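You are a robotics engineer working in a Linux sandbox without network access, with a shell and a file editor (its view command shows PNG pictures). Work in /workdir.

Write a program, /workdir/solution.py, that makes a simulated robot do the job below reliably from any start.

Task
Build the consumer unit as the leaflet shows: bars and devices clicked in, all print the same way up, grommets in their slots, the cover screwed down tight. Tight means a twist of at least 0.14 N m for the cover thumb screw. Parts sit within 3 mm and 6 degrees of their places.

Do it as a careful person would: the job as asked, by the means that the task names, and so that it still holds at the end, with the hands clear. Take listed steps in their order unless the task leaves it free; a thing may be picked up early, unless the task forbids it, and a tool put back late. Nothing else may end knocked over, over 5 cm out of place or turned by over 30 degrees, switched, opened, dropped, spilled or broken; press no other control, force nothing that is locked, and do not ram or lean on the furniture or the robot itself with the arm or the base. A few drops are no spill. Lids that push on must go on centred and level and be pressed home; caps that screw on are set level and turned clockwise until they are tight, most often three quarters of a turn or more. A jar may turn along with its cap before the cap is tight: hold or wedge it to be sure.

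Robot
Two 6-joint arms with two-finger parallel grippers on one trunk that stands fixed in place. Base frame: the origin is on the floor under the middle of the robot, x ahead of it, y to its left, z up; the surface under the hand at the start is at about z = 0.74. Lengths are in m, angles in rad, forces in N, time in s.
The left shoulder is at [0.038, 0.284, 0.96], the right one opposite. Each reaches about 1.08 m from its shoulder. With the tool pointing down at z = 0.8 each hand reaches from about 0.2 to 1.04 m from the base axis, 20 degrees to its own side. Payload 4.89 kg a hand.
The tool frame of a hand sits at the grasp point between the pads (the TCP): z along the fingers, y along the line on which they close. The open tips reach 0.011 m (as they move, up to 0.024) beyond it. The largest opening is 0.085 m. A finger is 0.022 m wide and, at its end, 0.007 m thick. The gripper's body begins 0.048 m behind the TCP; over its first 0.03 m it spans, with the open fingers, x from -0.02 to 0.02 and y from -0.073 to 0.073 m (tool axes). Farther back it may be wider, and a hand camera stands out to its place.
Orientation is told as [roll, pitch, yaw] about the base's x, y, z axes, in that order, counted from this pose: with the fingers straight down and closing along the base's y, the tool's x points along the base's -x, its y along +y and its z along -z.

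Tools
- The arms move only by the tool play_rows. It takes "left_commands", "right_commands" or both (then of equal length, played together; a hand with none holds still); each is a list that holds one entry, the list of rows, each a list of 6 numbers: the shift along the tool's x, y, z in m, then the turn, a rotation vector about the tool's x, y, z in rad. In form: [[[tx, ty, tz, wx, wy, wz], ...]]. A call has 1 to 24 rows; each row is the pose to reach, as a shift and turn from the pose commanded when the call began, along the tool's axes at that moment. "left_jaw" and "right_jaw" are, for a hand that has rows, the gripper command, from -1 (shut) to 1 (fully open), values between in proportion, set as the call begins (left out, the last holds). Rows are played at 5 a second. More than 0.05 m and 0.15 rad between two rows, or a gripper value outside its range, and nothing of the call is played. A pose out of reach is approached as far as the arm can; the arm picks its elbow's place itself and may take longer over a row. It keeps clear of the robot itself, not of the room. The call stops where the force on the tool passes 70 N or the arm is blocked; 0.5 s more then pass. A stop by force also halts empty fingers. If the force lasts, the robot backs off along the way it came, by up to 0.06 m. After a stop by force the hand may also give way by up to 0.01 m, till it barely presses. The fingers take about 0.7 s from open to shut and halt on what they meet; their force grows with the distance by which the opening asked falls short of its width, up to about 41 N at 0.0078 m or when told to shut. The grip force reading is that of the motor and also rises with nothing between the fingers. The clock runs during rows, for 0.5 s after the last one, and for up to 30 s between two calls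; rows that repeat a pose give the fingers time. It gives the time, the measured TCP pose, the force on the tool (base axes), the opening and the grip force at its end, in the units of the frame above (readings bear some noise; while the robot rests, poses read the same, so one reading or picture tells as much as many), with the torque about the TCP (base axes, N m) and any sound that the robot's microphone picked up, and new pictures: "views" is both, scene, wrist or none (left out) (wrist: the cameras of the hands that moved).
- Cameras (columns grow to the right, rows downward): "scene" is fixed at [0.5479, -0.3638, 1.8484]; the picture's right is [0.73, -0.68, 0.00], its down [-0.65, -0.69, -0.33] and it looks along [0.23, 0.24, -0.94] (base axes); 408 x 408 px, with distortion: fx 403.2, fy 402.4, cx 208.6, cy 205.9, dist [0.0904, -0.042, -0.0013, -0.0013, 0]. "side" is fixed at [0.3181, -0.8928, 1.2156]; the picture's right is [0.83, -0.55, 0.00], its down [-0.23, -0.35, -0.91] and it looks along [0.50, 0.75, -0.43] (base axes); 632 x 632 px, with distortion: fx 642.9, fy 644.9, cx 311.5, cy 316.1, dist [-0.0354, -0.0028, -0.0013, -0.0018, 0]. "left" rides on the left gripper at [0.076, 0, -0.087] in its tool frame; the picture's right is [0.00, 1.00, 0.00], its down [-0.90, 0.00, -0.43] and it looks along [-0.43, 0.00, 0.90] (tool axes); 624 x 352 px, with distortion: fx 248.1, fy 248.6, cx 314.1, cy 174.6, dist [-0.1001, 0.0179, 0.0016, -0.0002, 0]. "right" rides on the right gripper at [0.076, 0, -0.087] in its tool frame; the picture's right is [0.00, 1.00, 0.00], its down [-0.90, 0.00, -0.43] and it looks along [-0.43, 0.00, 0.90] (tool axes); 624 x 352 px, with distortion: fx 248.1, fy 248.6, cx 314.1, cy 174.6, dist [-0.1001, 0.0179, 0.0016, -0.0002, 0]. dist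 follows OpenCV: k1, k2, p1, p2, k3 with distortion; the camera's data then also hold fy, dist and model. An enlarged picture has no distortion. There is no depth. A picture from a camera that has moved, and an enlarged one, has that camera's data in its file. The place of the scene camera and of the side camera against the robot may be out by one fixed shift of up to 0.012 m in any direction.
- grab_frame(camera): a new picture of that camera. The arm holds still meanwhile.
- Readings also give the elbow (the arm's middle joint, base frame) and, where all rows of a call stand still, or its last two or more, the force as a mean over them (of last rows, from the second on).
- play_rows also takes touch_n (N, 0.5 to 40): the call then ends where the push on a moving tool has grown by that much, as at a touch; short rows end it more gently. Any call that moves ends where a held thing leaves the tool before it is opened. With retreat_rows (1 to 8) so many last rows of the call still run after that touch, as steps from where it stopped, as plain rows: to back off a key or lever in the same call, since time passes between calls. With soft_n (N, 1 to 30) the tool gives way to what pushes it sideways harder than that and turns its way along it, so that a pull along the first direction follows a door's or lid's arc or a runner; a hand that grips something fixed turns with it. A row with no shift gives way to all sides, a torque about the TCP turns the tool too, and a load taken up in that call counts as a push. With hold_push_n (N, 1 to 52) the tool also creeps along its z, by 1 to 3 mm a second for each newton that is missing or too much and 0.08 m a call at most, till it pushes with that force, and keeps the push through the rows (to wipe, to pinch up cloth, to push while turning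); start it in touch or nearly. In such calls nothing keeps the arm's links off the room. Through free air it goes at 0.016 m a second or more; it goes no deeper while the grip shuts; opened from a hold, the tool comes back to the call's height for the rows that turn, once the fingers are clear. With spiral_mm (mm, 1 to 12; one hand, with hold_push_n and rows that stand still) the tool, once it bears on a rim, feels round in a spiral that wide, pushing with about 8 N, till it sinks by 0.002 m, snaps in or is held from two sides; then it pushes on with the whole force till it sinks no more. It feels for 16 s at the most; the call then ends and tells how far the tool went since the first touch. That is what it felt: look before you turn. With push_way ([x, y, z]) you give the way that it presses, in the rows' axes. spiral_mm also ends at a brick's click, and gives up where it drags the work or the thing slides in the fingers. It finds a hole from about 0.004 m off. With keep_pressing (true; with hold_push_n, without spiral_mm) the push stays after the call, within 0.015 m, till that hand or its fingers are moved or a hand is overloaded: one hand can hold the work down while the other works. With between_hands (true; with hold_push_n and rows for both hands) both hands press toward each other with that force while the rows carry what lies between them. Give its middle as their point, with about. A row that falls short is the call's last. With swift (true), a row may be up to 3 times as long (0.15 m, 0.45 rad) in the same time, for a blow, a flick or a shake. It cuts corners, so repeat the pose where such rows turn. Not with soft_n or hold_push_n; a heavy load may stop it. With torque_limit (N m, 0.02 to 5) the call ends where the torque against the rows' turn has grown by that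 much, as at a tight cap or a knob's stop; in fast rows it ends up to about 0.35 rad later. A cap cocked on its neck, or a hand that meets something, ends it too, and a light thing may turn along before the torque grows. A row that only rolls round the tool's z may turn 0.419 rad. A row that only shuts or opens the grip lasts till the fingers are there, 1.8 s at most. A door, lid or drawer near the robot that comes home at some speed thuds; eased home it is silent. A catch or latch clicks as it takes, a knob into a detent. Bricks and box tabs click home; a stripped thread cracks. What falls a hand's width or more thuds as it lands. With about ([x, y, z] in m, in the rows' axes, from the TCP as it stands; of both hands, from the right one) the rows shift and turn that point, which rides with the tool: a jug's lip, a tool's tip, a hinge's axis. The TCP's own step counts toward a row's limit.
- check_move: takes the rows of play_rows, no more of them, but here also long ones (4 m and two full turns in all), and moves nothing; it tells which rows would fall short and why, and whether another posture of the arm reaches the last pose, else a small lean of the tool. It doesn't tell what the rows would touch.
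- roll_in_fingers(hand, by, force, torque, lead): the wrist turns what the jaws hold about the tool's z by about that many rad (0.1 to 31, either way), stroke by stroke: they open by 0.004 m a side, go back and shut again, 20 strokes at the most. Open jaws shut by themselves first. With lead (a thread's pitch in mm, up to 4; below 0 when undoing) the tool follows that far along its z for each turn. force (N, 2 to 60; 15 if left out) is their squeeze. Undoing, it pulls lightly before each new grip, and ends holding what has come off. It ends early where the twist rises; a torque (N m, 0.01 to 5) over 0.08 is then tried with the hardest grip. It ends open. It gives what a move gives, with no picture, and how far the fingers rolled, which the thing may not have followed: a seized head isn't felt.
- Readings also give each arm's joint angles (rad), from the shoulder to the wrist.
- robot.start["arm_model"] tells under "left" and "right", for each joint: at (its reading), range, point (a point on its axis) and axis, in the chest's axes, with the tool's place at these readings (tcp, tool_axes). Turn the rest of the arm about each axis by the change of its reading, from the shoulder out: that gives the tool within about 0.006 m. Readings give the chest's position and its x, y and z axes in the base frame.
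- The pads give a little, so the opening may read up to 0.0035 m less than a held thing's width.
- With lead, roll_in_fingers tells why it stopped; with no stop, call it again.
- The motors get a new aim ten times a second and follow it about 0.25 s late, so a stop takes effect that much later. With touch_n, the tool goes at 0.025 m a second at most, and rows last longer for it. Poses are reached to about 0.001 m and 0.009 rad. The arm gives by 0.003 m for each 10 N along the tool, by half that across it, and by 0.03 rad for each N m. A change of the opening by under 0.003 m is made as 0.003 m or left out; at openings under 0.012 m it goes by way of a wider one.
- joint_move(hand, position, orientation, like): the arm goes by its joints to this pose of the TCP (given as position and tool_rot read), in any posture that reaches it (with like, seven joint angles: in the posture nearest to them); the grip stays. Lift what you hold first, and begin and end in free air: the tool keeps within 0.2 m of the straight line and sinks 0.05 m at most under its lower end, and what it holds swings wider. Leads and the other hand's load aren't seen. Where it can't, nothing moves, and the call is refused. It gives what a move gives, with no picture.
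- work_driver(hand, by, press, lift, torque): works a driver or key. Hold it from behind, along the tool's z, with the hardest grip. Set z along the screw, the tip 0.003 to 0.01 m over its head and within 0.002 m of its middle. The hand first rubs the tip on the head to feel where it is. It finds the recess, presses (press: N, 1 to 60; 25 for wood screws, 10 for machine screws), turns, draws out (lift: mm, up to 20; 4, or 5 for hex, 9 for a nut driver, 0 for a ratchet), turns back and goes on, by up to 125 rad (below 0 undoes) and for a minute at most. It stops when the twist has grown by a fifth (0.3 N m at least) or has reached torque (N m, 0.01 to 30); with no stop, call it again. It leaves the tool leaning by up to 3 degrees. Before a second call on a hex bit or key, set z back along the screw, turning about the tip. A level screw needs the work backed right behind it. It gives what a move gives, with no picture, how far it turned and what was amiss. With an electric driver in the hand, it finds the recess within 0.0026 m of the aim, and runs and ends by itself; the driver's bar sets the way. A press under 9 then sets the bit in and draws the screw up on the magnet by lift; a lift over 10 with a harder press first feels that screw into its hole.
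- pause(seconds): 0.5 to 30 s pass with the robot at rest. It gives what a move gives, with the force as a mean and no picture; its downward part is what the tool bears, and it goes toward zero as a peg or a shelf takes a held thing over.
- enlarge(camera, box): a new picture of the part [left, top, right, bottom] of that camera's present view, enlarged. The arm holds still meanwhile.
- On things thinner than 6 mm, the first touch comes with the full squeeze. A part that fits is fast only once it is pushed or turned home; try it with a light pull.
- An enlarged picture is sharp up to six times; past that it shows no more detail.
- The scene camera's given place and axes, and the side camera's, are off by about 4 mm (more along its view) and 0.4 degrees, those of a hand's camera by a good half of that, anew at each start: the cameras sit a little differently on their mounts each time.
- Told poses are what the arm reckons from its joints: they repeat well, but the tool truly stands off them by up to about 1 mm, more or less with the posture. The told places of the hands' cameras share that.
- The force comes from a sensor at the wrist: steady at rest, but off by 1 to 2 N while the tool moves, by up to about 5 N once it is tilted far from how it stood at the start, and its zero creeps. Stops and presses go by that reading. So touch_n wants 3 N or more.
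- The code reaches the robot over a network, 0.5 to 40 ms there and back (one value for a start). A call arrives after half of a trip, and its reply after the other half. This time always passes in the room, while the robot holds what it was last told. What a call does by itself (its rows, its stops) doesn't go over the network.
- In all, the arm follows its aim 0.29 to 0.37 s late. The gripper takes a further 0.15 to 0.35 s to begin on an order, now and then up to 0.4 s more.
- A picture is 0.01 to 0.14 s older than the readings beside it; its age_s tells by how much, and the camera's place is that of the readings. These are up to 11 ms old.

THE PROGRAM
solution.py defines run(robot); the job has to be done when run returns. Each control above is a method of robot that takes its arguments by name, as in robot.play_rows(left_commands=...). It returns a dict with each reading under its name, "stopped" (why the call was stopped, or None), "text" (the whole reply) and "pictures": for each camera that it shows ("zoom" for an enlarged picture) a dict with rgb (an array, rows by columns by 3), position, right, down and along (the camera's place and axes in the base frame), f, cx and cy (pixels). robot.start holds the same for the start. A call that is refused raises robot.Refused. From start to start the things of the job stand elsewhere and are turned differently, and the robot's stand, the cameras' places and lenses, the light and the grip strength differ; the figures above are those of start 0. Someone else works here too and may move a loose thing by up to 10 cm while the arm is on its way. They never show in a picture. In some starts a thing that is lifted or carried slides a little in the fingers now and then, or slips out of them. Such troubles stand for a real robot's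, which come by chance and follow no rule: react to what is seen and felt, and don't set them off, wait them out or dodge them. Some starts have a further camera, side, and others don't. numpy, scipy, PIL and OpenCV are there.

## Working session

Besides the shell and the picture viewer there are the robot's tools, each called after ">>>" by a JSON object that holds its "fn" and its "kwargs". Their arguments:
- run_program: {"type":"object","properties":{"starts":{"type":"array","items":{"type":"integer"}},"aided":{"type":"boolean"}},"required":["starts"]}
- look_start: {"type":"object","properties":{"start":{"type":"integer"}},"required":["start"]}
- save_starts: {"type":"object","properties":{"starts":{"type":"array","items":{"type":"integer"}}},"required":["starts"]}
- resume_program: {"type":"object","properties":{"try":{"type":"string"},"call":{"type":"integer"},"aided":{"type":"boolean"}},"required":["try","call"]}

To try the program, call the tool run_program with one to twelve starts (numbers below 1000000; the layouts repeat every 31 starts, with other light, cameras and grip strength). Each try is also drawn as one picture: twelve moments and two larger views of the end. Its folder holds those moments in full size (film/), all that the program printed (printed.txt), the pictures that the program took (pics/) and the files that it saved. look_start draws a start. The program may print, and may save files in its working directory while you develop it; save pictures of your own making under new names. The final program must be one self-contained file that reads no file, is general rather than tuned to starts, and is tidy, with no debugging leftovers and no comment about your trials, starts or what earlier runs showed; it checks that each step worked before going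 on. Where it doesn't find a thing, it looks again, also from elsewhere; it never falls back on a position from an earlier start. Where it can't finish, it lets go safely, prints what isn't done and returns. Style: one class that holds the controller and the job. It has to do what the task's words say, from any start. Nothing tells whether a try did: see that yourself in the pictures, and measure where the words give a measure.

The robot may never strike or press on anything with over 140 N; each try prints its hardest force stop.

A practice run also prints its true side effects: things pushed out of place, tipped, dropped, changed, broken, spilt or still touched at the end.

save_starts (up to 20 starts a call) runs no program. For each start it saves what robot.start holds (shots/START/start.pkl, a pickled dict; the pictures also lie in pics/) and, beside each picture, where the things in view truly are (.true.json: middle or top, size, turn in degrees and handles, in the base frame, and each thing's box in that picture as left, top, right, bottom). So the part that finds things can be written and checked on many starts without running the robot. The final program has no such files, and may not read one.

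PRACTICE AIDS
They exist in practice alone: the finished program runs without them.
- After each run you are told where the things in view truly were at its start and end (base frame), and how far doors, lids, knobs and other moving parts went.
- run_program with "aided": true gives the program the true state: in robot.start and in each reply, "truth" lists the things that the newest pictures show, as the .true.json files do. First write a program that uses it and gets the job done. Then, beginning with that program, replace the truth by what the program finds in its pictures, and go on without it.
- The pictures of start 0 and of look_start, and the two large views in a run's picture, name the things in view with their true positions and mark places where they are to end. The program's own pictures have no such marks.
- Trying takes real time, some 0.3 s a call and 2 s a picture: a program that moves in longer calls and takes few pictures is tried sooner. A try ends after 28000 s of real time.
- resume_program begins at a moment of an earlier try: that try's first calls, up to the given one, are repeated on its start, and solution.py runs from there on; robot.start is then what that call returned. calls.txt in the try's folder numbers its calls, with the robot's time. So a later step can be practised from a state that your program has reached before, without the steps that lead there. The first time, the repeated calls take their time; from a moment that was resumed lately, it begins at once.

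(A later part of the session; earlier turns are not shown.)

```bash
cd /workdir && sed -n 341,660p src/h_job.py
```

```text
        aside, near = case.frame[:3, 0] * MM * (part.name in dict(WAYS)), LEAD_INS.get(part.name, 0.012)
        self.carry(shifted(case.frame @ seat @ self.held.grip, max(near + 0.02, 0.07 - seat[2, 3]) * UP))
        target = self.aim(seat)
        self.align(hand, shifted(target, 2 * aside))
        if self.feel(hand, shifted(target, near * UP + 2 * aside)) > 2.5 * MM:
            self.shunned.append(target)
            raise RuntimeError(f"the {part.name} met something over its seat")
        for nudge in NUDGES:
            target = shifted(self.aim(seat), 0.2 * aside + case.frame[:3, :2] @ nudge * MM)
            self.feel(hand, shifted(target, near * UP), 2 * MM)
            self.feel(hand, shifted(target, -3 * MM * UP), 2 * MM)
            if part.name == "screw" and self.tools[hand][2, 3] > target[2, 3] + 3.5 * MM:
                self.push_down(hand, 6, spiral_mm=3)
            proud = self.tools[hand][2, 3] - target[2, 3]
            if proud < (1.8 if part.name == "grommet" else 3.5) * MM:
                return
            self.line(hand, shifted(target, near * UP + aside), 0.01)
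            if part.name == "grommet" and proud < 5.5 * MM:
                self.held.grip, self.held.start = GROMMET_FLIP @ self.held.grip, self.held.start @ GROMMET_FLIP
                raise RuntimeError("the grommet is upside down")
        self.shunned.append(target)
        raise RuntimeError(f"the {part.name} does not go into its seat")

    def push_home(self, hand, kind):
        """Push down, ever harder if the part has to click, and ease off again."""
        for force in (20, 30, 38, 45) if kind.snaps else (8,):
            if kind.snaps and self.snapped or self.push_down(hand, force):
                break
        self.push_down(hand, 2)

    def touch(self, place, depth):
        """Lower shut fingers as a poke has it, till they touch or pass it by a depth. Returns the hand."""
        if not place:
            raise RuntimeError("the finger tips cannot reach the part")
        hand, target = place
        self.travel(hand, shifted(target, LIFT * UP), 0.0)
        self.line(hand, shifted(target, 0.025 * UP), 0.02)
        self.feel(hand, shifted(target, -depth * UP), 3 * MM)
        return hand

    def press(self, part):
        """Press a part that stands in its seat home. Returns the hand that did it."""
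        spot = carried(part.frame, np.array(part.kind.top) * MM)
        hand = self.touch(poke_on(part, spot, terrain(self.others(part))), 0.02)
        self.push_home(hand, part.kind)
        self.line(hand, shifted(self.tools[hand], LIFT * UP), 0.015)
        self.set_jaws(hand, OPEN)
        return hand

    def draw_out(self, part):
        """Bring a part that cannot be gripped into the open: push it from behind, or draw it under the finger tips."""
        before, after = terrain(self.others()), terrain(self.others(part))
        steps = ways_out(part, after, self.bench)
        for step in steps[:40]:
            place = poke_behind(part, step, before, after)
            if place:
                hand = self.touch(place, 0)
                self.feel(hand, shifted(self.tools[hand], step + 5 * MM * unit(step)), 4 * MM)
                break
        else:
            step, points = steps[0], carried(part.frame, part.kind.model.faces.points)
            spot = points[(points[:, 2] - 0.5 * np.linalg.norm((points - middle(part))[:, :2], axis=1)).argmax()]
            hand = self.touch(poke_on(part, spot, after, step), 0.02)
            self.push_down(hand, 3, step)
        part.frame = shifted(part.frame, step)
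        self.rise(hand)

    def misfit(self, hand, part, seat):
        """How far, and by what angle, a part stands off its seat in the case."""
        case, model = self.case, part.kind.model
        around = model.corners + np.sign(model.corners - model.centre) * [0.03, 0.03, 0]
        view = self.look(hand, carried(part.frame, around))
        place = self.measure_case(view) @ seat
        fitted = [settle(part.kind, start, [view], self.others(part), ANY_WAY) for start in (part.frame, place)]
        score, frame = max(fitted, key=score_of)
        if score < 0.35:
            raise RuntimeError(f"the {part.name} is not seen in its seat")
        part.frame = case.frame @ seat @ inverse(place) @ frame
        return gap(place @ pose(model.centre), frame @ pose(model.centre))

    def seat_near(self, part, index):
        """The seat, turned to the twin that is nearest to the part's pose; None if the part does not stand in it."""
        local, centre = inverse(self.case.frame) @ part.frame, part.kind.model.centre
        seat = min(SEATS[index][1] @ part.kind.twins, key=lambda twin: gap(twin, local)[1])
        offset = np.abs(carried(local, centre) - carried(seat, centre))
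        return seat if gap(seat, local)[1] < 0.3 and (offset < np.array([6, 6, 16]) * MM).all() else None

    def mark_seated(self, part, index):
        self.seated |= {index}
        self.forget(part)
        self.case.kind = self.kind_of("case")
        self.snapped = self.rechecked = False
        self.shunned.clear()

    def check_seat(self, hand, part, index, seat):
        """See that a part is home in its seat, and press it home if it is not."""
        for attempt in range(3):
            distance, angle = self.misfit(hand, part, seat)
            slack = 3 if part.name == "screw" else 2 if self.snapped else 0 if part.kind.snaps else 1
            if distance < 2.5 * MM * slack and angle < 0.08 * slack:
                return self.mark_seated(part, index)
            if attempt == 2 or self.seat_near(part, index) is None:
                raise RuntimeError(f"the {part.name} is not home in its seat")
            hand = self.press(part)

    def seat_part(self, move, index):
        """Put the held part into its seat in the case."""
        self.snapped = self.rechecked = False
        self.lower_into(inverse(self.case.frame) @ move.goal @ move.twin)
        if not move.short:
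            self.push_home(move.hand, move.part.kind)
        self.release(move.hand)
        self.check_seat(move.hand, move.part, index, SEATS[index][1] @ move.twin)

    def roll(self, hand, angle):
        """Turn a screw clockwise in the fingers. True if it got tight."""
        reply = self.read(self.robot.roll_in_fingers(hand=hand, by=angle, torque=TIGHT, lead=PITCH))
        return "rose to the torque" in str(reply["stopped"])

    # ------------------------------------------------------------ the leaflet's steps

    def move_to_seat(self, part, seat, things):
        """The first move of a part towards its seat, clear of these things; a grommet may be let go short of it."""
        land, goal = terrain(things), self.case.frame @ seat
        goals = [(goal, 0)] + [(shifted(goal, GROMMET_DROP * UP), 5)] * (part.name == "grommet")
        move = plan(part, goals, land, lambda: table_stops(part, land, self.bare))
        if move:
            move.short = move.goal is not goal
        return move

    def move_aside(self, parts, places):
        """A move that takes the first of these parts that can be taken well clear of the case in some poses."""
        taken = terrain([(KINDS["case"].model, place) for place in places])[::3, ::3, 0] > TABLE + 2 * MM
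        bare = self.bare & (cv2.dilate(taken.astype(np.uint8), np.ones((41, 41))) == 0)
        for part in parts:
            land = terrain(self.others(part))
            stops = table_stops(part, land, bare)
            far = np.linalg.norm(stops[:, :2, 3] - middle(part)[:2], axis=1) > 0.06
            move = plan(part, [], land, lambda: stops[far])
            if move:
                return move
        return None

    def neighbours(self, part, within):
        """The loose parts near this one, the nearest first."""
        def distance(other):
            return np.linalg.norm((middle(other) - middle(part))[:2])

        return sorted((other for other in self.parts if other is not part and other.name not in FIXTURES
                       and distance(other) < within), key=distance)

    def carry_out(self, move, index=None):
        if self.grasp(move):
            self.held = move
            if move.final:
                self.seat_part(move, index)
            else:
                self.set_down(move.goal @ move.twin)

    def take_stock(self, index):
        """See that no part is missing, or look again a few times. True when the work can begin."""
        for name in filter(self.missing, KINDS):
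            if self.surveys < 4:
                raise RuntimeError(f"a {name} is not found")
        return True

    def advance(self, index):
        """Make one move towards filling a seat. True once it is filled."""
        if index in self.seated:
            return True
        (name, seat), case = SEATS[index], self.case
        for part in self.found(name):
            if self.seat_near(part, index) is not None and not self.rechecked:
                self.rechecked = True
                self.check_seat(self.press(part), part, index, self.seat_near(part, index))
                return True
        strays = [part for part in self.neighbours(case, 0.2) if within_case(case.frame, middle(part))]
        wanted = [part for part in strays if part.name == name] or self.named(name)
        moves = (self.move_to_seat(part, seat, self.others(part)) for part in wanted)
        move = (self.move_aside([part for part in strays if part.name != name], [case.frame])
                or min(filter(None, moves), key=lambda entry: entry.cost, default=None))
        fixtures = outlines(part for part in self.parts if part.name in FIXTURES)
        if not move and self.move_to_seat(wanted[0], seat, fixtures):
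            move = self.move_aside(self.neighbours(wanted[0], 0.17), [level(wanted[0].frame)])
        if not move:
            self.draw_out((strays or wanted)[0])
            raise RuntimeError(f"there was no way to take the {name}")
        self.carry_out(move, index)
        return index in self.seated

    def draw_case_near(self, index):
        """Slide the case towards where an upright hand reaches each of its posts. True once it is there."""
        case = self.case
        posts = carried(case.frame, np.array([(x, y, 0) for x, y in POSTS]) * MM)

        def reach(shift):
            return max(np.linalg.norm((place - arm_base(nearest_hand(place)))[:2]) for place in posts + shift)

        def in_the_way(shift):
            sweep = np.outer([0.25, 0.5, 0.75, 1], shift)
            return [part for part in self.parts if part is not case and within_case(
                case.frame, carried(part.frame, part.kind.model.edges[::4, :3])[:, None] - sweep,
                0.06 if part.name == "screw" else 0.006)]

        def effort(shift):
            return np.linalg.norm(shift) + sum(9 if part.name in FIXTURES else 0.03 + part.kind.model.radius
                                               for part in in_the_way(shift))

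        if reach(np.zeros(3)) < UPRIGHT_REACH:
            return True
        shifts = [0.01 * np.array([x, y, 0]) for x in range(-16, 1) for y in range(-25, 26)]
        shift = min((shift for shift in shifts if reach(shift) < UPRIGHT_REACH - 0.008), key=effort)
        move = self.move_aside([part for part in in_the_way(shift) if part.name not in FIXTURES],
                               [shifted(case.frame, share * shift) for share in (0, 0.6, 1.2)])
        if move:
            self.carry_out(move)
        else:
            self.slide_case(case, shift)
        return False

    def slide_case(self, case, shift):
        """Take the case by a wall, as nearly on the line of the pull as can be, and slide it."""
        grips, empty = grip_table("case"), Record(name="case", kind=KINDS["case"], shunned=self.shunned)
        seats = [SEATS[index] for index in self.seated]
        land = terrain(self.others(case) + [(KINDS[name].model, case.frame @ seat) for name, seat in seats])
        costs = grip_costs(empty, [case.frame], land)[0][0] + grip_costs(empty, [shifted(case.frame, shift)])[0][0]
        lever = np.cross((case.frame @ grips.tools)[:, :3, 3] - case.frame[:3, 3], unit(shift))[:, 2]
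        h, g = np.unravel_index((costs + grips.weakness + (lever / 0.025) ** 2).argmin(), costs.shape)
        move = Record(part=case, hand=HANDS[h], start=case.frame, grip=grips.tools[g], width=grips.widths[g])
        if self.grasp(move):
            self.line(move.hand, shifted(self.tools[move.hand], shift), 0.005)
            case.frame = level(self.tools[move.hand] @ inverse(move.grip))
            self.release(move.hand)
            self.measure_case(self.look(move.hand))

    def tighten(self, index):
        """Turn a screw that stands in its post till it is down and tight. True if it is."""
        case, seat, model = self.case, SEATS[index][1], KINDS["screw"].model
        hand, tight = nearest_hand((case.frame @ seat)[:3, 3]), False
        self.travel(hand, upright(hand, (case.frame @ seat)[:3, 3] + 0.065 * UP), 0.02 + PLAY)
        for _ in range(8):
            view = self.look(hand)
            place = shifted(self.measure_case(view) @ seat, -THREAD_LENGTH * UP)
            things = [(unit_kind(self.seated - {index}).model, case.frame)]
            frame = fit(model, shifted(place, THREAD_LENGTH / 2 * UP), [view], things, IN_HOLE)
            proud = np.clip(frame[2, 3] - place[2, 3], 0, THREAD_LENGTH)
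            if tight and proud < 2.5 * MM:
                break
            target = upright(hand, place[:3, 3] + (proud + 4 * MM + tip_reach(0.02)) * UP)
            self.align(hand, target, opening=0.02 + PLAY)
            if self.feel(hand, target) > 2.5 * MM:
                raise RuntimeError("the fingers met something on their way to the screw")
            tight = self.roll(hand, 6 * np.pi)
            self.line(hand, shifted(self.tools[hand], 0.03 * UP), 0.015)
        else:
            raise RuntimeError("the screw does not get tight")
        self.line(hand, shifted(self.tools[hand], 0.06 * UP))
        return True

    def put_back(self):
        """Set what is still between the fingers down on the free spot that is easiest to reach."""
        move, self.held = self.held, None
        hand, part = move.hand, move.part
        self.set_jaws(hand, 0.0)
        if self.widths[hand] < 4 * MM:
            return
        self.held, move.width = move, self.widths[hand]
        land = terrain(self.others(part))
        frames = np.vstack([table_stops(part, land, self.bare), move.start[None]])
        frames = (frames[:, None] @ part.kind.twins).reshape(-1, 4, 4)
        costs = posture_costs(hand, frames @ move.grip, np.full(len(frames), move.width), land, [])
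        self.set_down(frames[costs.argmin()] if costs.min() < np.inf else move.start)

    def recover(self):
        """Get both hands empty and clear."""
        for _ in range(3):
            try:
                if self.held:
                    self.put_back()
            except RuntimeError as trouble:
                print(f"Setting it down failed: {trouble}.")
        self.held = None
        for hand in HANDS:
            self.set_jaws(hand, self.widths[hand] + PLAY)
            self.rise(hand)

    def persist(self, step, index):
        """Repeat a step till it is done, and look again after each trouble. False if it cannot be done."""
        for _ in range(20):
            try:
                if self.unsure:
                    self.recover()
                    self.survey()
                    self.unsure = False
                if step(index):
                    return True
            except (RuntimeError, self.robot.Refused) as trouble:
                print(f"Looking again: {trouble}.")
                self.unsure = True
        return False

    def withdraw(self, index):
        self.recover()
        for hand in HANDS:
            self.swing(hand, PARK[hand])
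        return True

    def build(self):
        for index, (name, _) in enumerate(SEATS):
            before = [self.take_stock] if index == 0 else [self.draw_case_near] if name == "cover" else []
            steps = before + [self.advance] + [self.tighten] * (name == "screw")
            if not all(self.persist(step, index) for step in steps):
                print(f"Not done: the {name} and all that follows it.")
                break
        self.unsure = False
        self.persist(self.withdraw, None)


def run(robot):
    Assembler(robot).build()
```

```bash
cd /workdir && cp -r src tmp/src_v7 && cat dev/ed.py dev/build.py dev/debug.py && cat tmp/x5.py dev/t_state.py && cat dev/stress2.py
```

```text
def edit(p,*pairs):
    s=open(p).read()
    for a,b in pairs:
        if isinstance(a,tuple):
            i=s.index(a[0]); j=s.index(a[1],i) if a[1] else len(s); s=s[:i]+b+s[j:]
        else:
            assert s.count(a)>=1,(p,a); s=s.replace(a,b)
    open(p,'w').write(s)
"""python3 dev/build.py [final | dev [RUN_DIR CALL [exp.py]]]"""
import glob,sys,pickle,base64,zlib
src='\n\n'.join(open(f).read() for f in sorted(glob.glob('/workdir/src/[a-z]_*.py')))
def records(path):
    out=[]
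    with open(path,'rb') as f:
        while True:
            try: out.append(pickle.load(f))
            except EOFError: return out
if __name__=='__main__':
    if sys.argv[1:2]!=['final']:
        res=None
        if len(sys.argv)>3 and sys.argv[2]!='-':
            st=[s for s in records(sys.argv[2]+'/states.pkl') if s['call']==int(sys.argv[3])][-1]
            res=base64.b64encode(zlib.compress(pickle.dumps((st,*pickle.load(open(sys.argv[2]+'/bench.pkl','rb')))))).decode()
        src+=f'\n_RESUME={res!r}\n'+open('/workdir/dev/debug.py').read()+(open(sys.argv[4]).read() if len(sys.argv)>4 else '')
    open('/workdir/solution.py','w').write(src); compile(src,'solution.py','exec'); print(len(src.splitlines()),'lines')


# ================================================================ DEV ONLY
import pickle, time, copy, traceback, builtins
_T0=time.time(); _LOG=open('log.txt','w'); _A=[None]; _LOOKS=[]; _N=[0,0]; _R=[{}]; _HOOK=[None]
def _log(*a):
    _LOG.write(f"{_N[0]:4d} {_R[0].get('time_s',0):6.0f} "+' '.join(str(x) for x in a)+'\n'); _LOG.flush()
def _mm(v): return '['+' '.join(f'{x:.1f}' for x in np.asarray(v)*1000)+']'
def _st(T): s=step_of(T); return _mm(s[:3])+'['+' '.join(f'{x:.1f}' for x in np.degrees(s[3:]))+']'
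def _tilt(T): return int(round(np.degrees(np.arccos(np.clip(-T[2,2],-1,1)))*np.sign(T[2,0]+1e-9)))
def _r(x): return round(float(x),2)
def print(*a):
    _log('PRINT',*a); _N[1]+=1
    if _N[1]<9 or 'Not done' in a[0]: builtins.print(_N[0],str(a[0]).replace('Looking again: ','')[:80])
def _state(a): return dict(parts=[(p.name,p.frame) for p in a.parts],lost=[(p.name,p.frame) for p in a.lost],seated=sorted(a.seated),mounts=dict(a.mounts),wood=dict(a.wood),surveys=a.surveys,
    held=a.held and (a.held.part.name,a.held.hand,a.held.grip,a.held.width),tools=dict(a.tools),widths=dict(a.widths),call=_N[0])
class _Robot:
    def __init__(s,r): s._r=r; s.start=r.start; s.Refused=r.Refused
    def __getattr__(s,n):
        f=getattr(s._r,n)
        def g(**k):
            if _HOOK[0]: _HOOK[0](n,k)
            r=f(**k); _N[0]+=1
            if 'time_s' in r: _R[0]=r
            if r.get('truth'): _A[0]=r['truth']
            if r.get('heard') or (r.get('stopped') and 'as much as was asked' not in r['stopped']): _log('  !',n,r.get('heard') or '',(r.get('stopped') or '')[:160])
            return r
        return g
def _wrap(name):
    def deco(w):
        f=getattr(Assembler,name); setattr(Assembler,name,lambda s,*a,**k: w(f,s,*a,**k))
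    return deco
@_wrap('look')
def _(f,s,hand,points=None):
    v=f(s,hand,points); v.n=len(_LOOKS); _LOOKS.append(dict(_state(s),hand=hand,truth=_A[0])); pickle.dump(_LOOKS[-1],_LF); _LF.flush(); return v
_LF=open('looks.pkl','wb'); _SF=open('states.pkl','wb')
@_wrap('survey')
def _(f,s):
    t=time.time(); n=len(_LOOKS); f(s); _log('survey',f'#{n}',round(time.time()-t),'s; missing',[n for n in KINDS if s.missing(n)],'case',[_st(c.frame) for c in s.named('case')],*([_st(m) for m in s.mounts.values()] if s.surveys==1 else []))
    pickle.dump((s.bench,{h:{k:v for k,v in l.items() if k in('f','cx','cy')} for h,l in s.lenses.items()}),open('bench.pkl','wb'))
@_wrap('hunt')
def _(f,s,lost,views):
    t=time.time(); n=len(_LOOKS); r=f(s,lost,views); _log(' hunt',f'#{n}..{len(_LOOKS)}',lost.name,'last',_mm(middle(lost)),r,round(time.time()-t),'s',[_st(p.frame) for p in s.named(lost.name)]); return r
_search=search
def search(name,around,width,views,things):
    t=time.time(); r=_search(name,around,width,views,things); _log('  search',name,width,_r(r[0]),_st(r[1]),round(time.time()-t),'s'); return r
for _name in ('advance','tighten','draw_case_near'):
    @_wrap(_name)
    def _(f,s,index,_name=_name):
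        pickle.dump(_state(s),_SF); _SF.flush(); _log('==',_name if _name!='advance' else '',index,SEATS[index][0],'real',round(time.time()-_T0)); return f(s,index)
@_wrap('grasp')
def _(f,s,m):
    end=getattr(m,'goal',m.start)@getattr(m,'twin',np.eye(4))@m.grip
    _log('move',m.part.name,m.hand,'w',round(m.width*1000),'tilt',_tilt(m.start@m.grip),'>',_tilt(end),'cost',round(getattr(m,'cost',0),1),'final' if getattr(m,'final',0) else '','from',_mm(m.start[:3,3]),'tip',_mm(carried(m.grip,[0,0,tip_reach(m.width)])))
    r=f(s,m); _log(' grasp',r,'w',s.widths[m.hand],'F',_R[0][m.hand+'_wrist_force']); return r
@_wrap('confirm')
def _(f,s,p,views,*x):
    old=p.frame; r=f(s,p,views,*x); d,a=gap(old,p.frame)
    if len(views)==1 or r<0.6: _log(' confirm',f'#{views[0].n}',p.name,_r(r),_st(inverse(old)@p.frame) if d>1.5*MM or a>0.03 else '')
    return r
@_wrap('measure_held')
def _(f,s,v):
    old=s.held.grip; p=s.held.part; c=pose(p.kind.model.centre)
    try: f(s,v)
    finally: _log(' held',f'#{v.n}',*[_r(belief(p.kind.model,F,[v],s.others(p))) for F in [p.frame]+[p.frame@HALF_TURN]*p.kind.handed],_st(inverse(c)@old@inverse(s.held.grip)@c))
@_wrap('measure_case')
def _(f,s,v):
    h=s.case; old=h.frame
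    try: F=f(s,v)
    except RuntimeError: F=fit(h.kind.model,old,[v],s.others(h),NEAR_CAMERA); raise
    finally: a,n=edge_support(h.kind.model,F,[v],s.others(h)); _log(' case',f'#{v.n}',_r(a),int(n),_st(inverse(old)@F))
    return F
@_wrap('feel')
def _(f,s,hand,T,stride=0.005):
    n=_N[0]; r=f(s,hand,T,stride)
    if r>1.5*MM or _N[0]-n>2: _log(' feel calls',_N[0]-n,'off',_mm(s.tools[hand][:3,3]-T[:3,3]),'F',_R[0][hand+'_wrist_force'])
    return r
@_wrap('push_down')
def _(f,s,hand,F,*x,**k):
    a=s.tools[hand]; r=f(s,hand,F,*x,**k)
    if F>2: _log(' push',F,k or '',_mm(s.tools[hand][:3,3]-a[:3,3]),'F',_R[0][hand+'_wrist_force'],'w',s.widths[hand])
    return r
@_wrap('misfit')
def _(f,s,hand,p,seat):
    r=f(s,hand,p,seat); c=pose(p.kind.model.centre); _log(' misfit',_st(inverse(s.named('case')[0].frame@seat@c)@p.frame@c),'snapped',s.snapped); return r
@_wrap('roll')
def _(f,s,hand,angle):
    z=s.tools[hand][2,3]; r=f(s,hand,angle); _log(' roll',round(angle,1),r,'z',_mm([z-TABLE,s.tools[hand][2,3]-TABLE]),'w',s.widths[hand],_R[0]['text'].split('\n')[-1][:200]); return r
@_wrap('press')
def _(f,s,p):
    _log(' press',p.name,'at',_mm(middle(p))); return f(s,p)
@_wrap('draw_out')
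def _(f,s,p):
    _log(' draw_out',p.name,'at',_mm(middle(p))); f(s,p); _log('  to',_mm(middle(p)))
@_wrap('recover')
def _(f,s):
    if s.held: _log('recover',s.held.part.name,'w',s.widths[s.held.hand],'at',_mm(middle(s.held.part)))
    f(s)
def _restore(a,st,bench):
    if 'seated' not in st: st=dict(st,lost=[],seated=[i for n,F,i in st['parts'] if i is not None],parts=[(n,F) for n,F,i in st['parts'] if i is None])
    a.seated=frozenset(st['seated'])
    for n,F in st['parts']: a.add(n,F)
    a.lost=[Record(name=n,kind=KINDS[n],frame=F,shunned=[],hunts=0) for n,F in st['lost']]
    a.mounts.update(st['mounts']); a.wood=st['wood']; a.surveys=st['surveys']; a.bench=bench; a.bare=cv2.erode(bench,np.ones((21,21)))>0; a.unsure=False
def run(robot):
    r=_Robot(robot); _R[0]=robot.start
    if _RESUME:
        import base64,zlib
        st,bench,lenses=pickle.loads(zlib.decompress(base64.b64decode(_RESUME)))
        r.start=dict(robot.start,pictures={h:dict(l,rgb=np.zeros((352,624,3))) for h,l in lenses.items()}); _N[0]=st['call']
    a=Assembler(r)
    if _RESUME: _restore(a,st,bench)
    try: _EXP(a) if _EXP else a.build()
    except SystemExit: pass
    except Exception: _log(traceback.format_exc()); builtins.print(traceback.format_exc()[-600:])
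    builtins.print('seated',len(a.seated),'troubles',_N[1],'real',round(time.time()-_T0))
_EXP=None
def _stress(a,p,always=()):
    import random
    f=a.follow; done={}
    def follow(hand,path,opening=None,**k):
        if a.held and len(path)>2 and not k and sys._getframe(1).f_code.co_name=='run_route' and not a.unsure:
            name=a.held.part.name; key=(name,len(a.seated))
            if done.get(key,0)<2 and (random.random()<p or name in always and key not in done):
                done[key]=done.get(key,0)+1; cut=min(len(path)-1,random.randrange(1,int(len(path)*1.2)))
                f(hand,path[:cut]); _log('INJECT',name,cut,len(path),_mm(middle(a.held.part)))
                return f(hand,path[cut:cut+3]+[path[min(cut+2,len(path)-1)]]*2,a.widths[hand]+0.008)
        return f(hand,path,opening,**k)
    a.follow=follow; a.build()
import sys
import sys,time; sys.path.insert(0,'/workdir/dev')
from show import *
for run,n0,around,true in (('022_start101',121,(.8356,.2587),(.839,.251,.752)),('022_start97',68,(.7149,.0491),(.734,.062,.751))):
    files,looks=run_views(run); views=[get_view(files,looks,n) for n in range(n0,n0+4)]
    P=parts_of(looks[n0]); oth=outlines(P); case=[p for p in P if p.name=='case'][0]
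    s,F=settle(case.kind,case.frame,views,outlines([p for p in P if p is not case])); print(run,'case',round(s,2),np.round(step_of(inverse(case.frame)@F)*1000))
    k=KINDS['grommet']; best=[]
    for yaw in range(0,180,15):
        R=turn('z',yaw)@turn('x',90); best.append(settle(k,pose(np.array(true)-R@k.model.centre,R),views,oth,ANY_WAY))
    s,F=max(best,key=score_of); print(' true',round(s,2),'overlap',overlap(k.model,F,oth),np.round(carried(F,k.model.centre)*1000),'col',colour_support(k.model,F,views,oth))
    for r in range(2):
        s,G=search('grommet',np.array([*around,TABLE+.02]),0.04,views,oth); print(' search',round(s,2),np.round(carried(G,k.model.centre)*1000))
"""offline: Assembler restored from a run's state; state(run, call)"""
import sys,time; sys.path.insert(0,'/workdir/dev')
from show import *
exec(open('/workdir/src/h_job.py').read())
def tilt(T): return int(round(np.degrees(np.arccos(np.clip(-T[2,2],-1,1)))*np.sign(T[2,0]+1e-9)))
def state(run,call):
    st=[s for s in records(f'/workdir/runs/{run}/states.pkl') if s['call']==call][-1]
    a=Assembler.__new__(Assembler); a.parts,a.lost,a.shunned,a.held=[],[],[],None; a.seated=frozenset(st['seated'])
    for n,F in st['parts']: a.add(n,F)
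    a.bench=pickle.load(open(f'/workdir/runs/{run}/bench.pkl','rb'))[0]; a.bare=cv2.erode(a.bench,np.ones((21,21)))>0
    a.tools,a.widths=st['tools'],st['widths']; return a
def say(m): return m and f"{m.hand} w{m.width*1000:.0f} [{tilt(m.start@m.grip)}>{tilt(m.goal@m.twin@m.grip)}] cost {m.cost:.1f} final {m.final} to {np.round(m.goal[:3,3]*1000)}"
def _stress2(a):
    import random
    f=a.follow; done={}; limit={'screw':3,'cover':1,'grommet':2}
    def follow(hand,path,opening=None,**k):
        if a.held and len(path)>2 and not k and sys._getframe(1).f_code.co_name=='run_route' and not a.unsure and a.held.final:
            name=a.held.part.name; key=(name,len(a.seated))
            if done.get(key,0)<limit.get(name,0)-(name=='grommet' and len(a.seated)>0):
                done[key]=done.get(key,0)+1; cut=min(len(path)-1,random.randrange(1,int(len(path)*1.1)))
                f(hand,path[:cut]); _log('INJECT',name,cut,len(path),_mm(middle(a.held.part)))
                return f(hand,path[cut:cut+3]+[path[min(cut+2,len(path)-1)]]*2,a.widths[hand]+0.008)
        return f(hand,path,opening,**k)
    a.follow=follow
    for index in (2,3,4,15,16,17):
        name=SEATS[index][0]
        steps=([a.take_stock] if index==2 else [a.draw_case_near] if index==15 else [])+[a.advance]
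        if not all(a.persist(step,index) for step in steps): print('Not done:',name); break
import sys
def _EXP(a): _stress2(a)
```

```bash
cd /workdir && ls runs/022 runs/022/* | head -60; df -h /workdir | tail -1; du -sh runs; cat dev/lg.sh dev/show.py
```

```text
/dev/vda        252G  8.1G   74G  10% /
6.3G	runs
#!/bin/bash
# dev/lg.sh RUN FROM TO : compact log
awk -v a=$2 -v b=$3 '$1>=a && $1<=b' /workdir/runs/$1/log.txt | grep -v -E " (held|case) #| == | grasp True|survey #|recover |breaker|RCD|isolator|blank| bar " | grep -v -E "confirm #[0-9]+ [a-z]+ 0\.[789]" | sed -E 's/^ *([0-9]+) +[0-9]+ +/\1 /; s/Looking again: //; s/feel calls//' | cut -c1-${4:-140}
"""python3 dev/show.py RUN n [n..] [-raw] : looks with the believed parts drawn in"""
from vis import *
from build import records
def run_views(run):
    files=sorted(glob.glob(f'/workdir/runs/{run}/pics/*zoom*.png'),key=lambda f:int(os.path.basename(f).split('_')[0]))
    return files,records(f'/workdir/runs/{run}/looks.pkl')
def get_view(files,looks,n):
    st=looks[n]; h=st['hand']; mounts=looks[max(n,min(15,len(looks)-1))]['mounts']
    v=mkview(loadpic(files[n]),h,round(st['widths'][h]*1000),mounts[h]); v.labels=colour_labels(v.image,st['wood'][h])[0]; return v
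def parts_of(st):
    if 'seated' not in st: return [Record(name=n,kind=KINDS[n],frame=F,shunned=[]) for n,F,i in st['parts']]
    return [Record(name=n,kind=unit_kind(frozenset(st['seated'])) if n=='case' else KINDS[n],frame=F,shunned=[]) for n,F in st['parts']]
if __name__=='__main__':
    files,looks=run_views(sys.argv[1]); ims=[]
    for n in map(int,[a for a in sys.argv[2:] if a[0]!='-']):
        v=get_view(files,looks,n); st=looks[min(n+1,len(looks)-1)] if '-next' in sys.argv else looks[n]
        ims.append(overlay(v,[] if '-raw' in sys.argv else outlines(parts_of(st)),scale=1))
    Image.fromarray(np.vstack([np.hstack([np.pad(i,((0,max(j.shape[0] for j in ims)-i.shape[0]),(0,max(j.shape[1] for j in ims)-i.shape[1]),(0,0))) for i in (ims+[ims[0]*0])[k:k+2]]) for k in range(0,len(ims),2)]) if len(ims)>1 else ims[0]).save('/workdir/tmp/v.png')ls: cannot access 'runs/022': No such file or directory
ls: cannot access 'runs/022/*': No such file or directory
```

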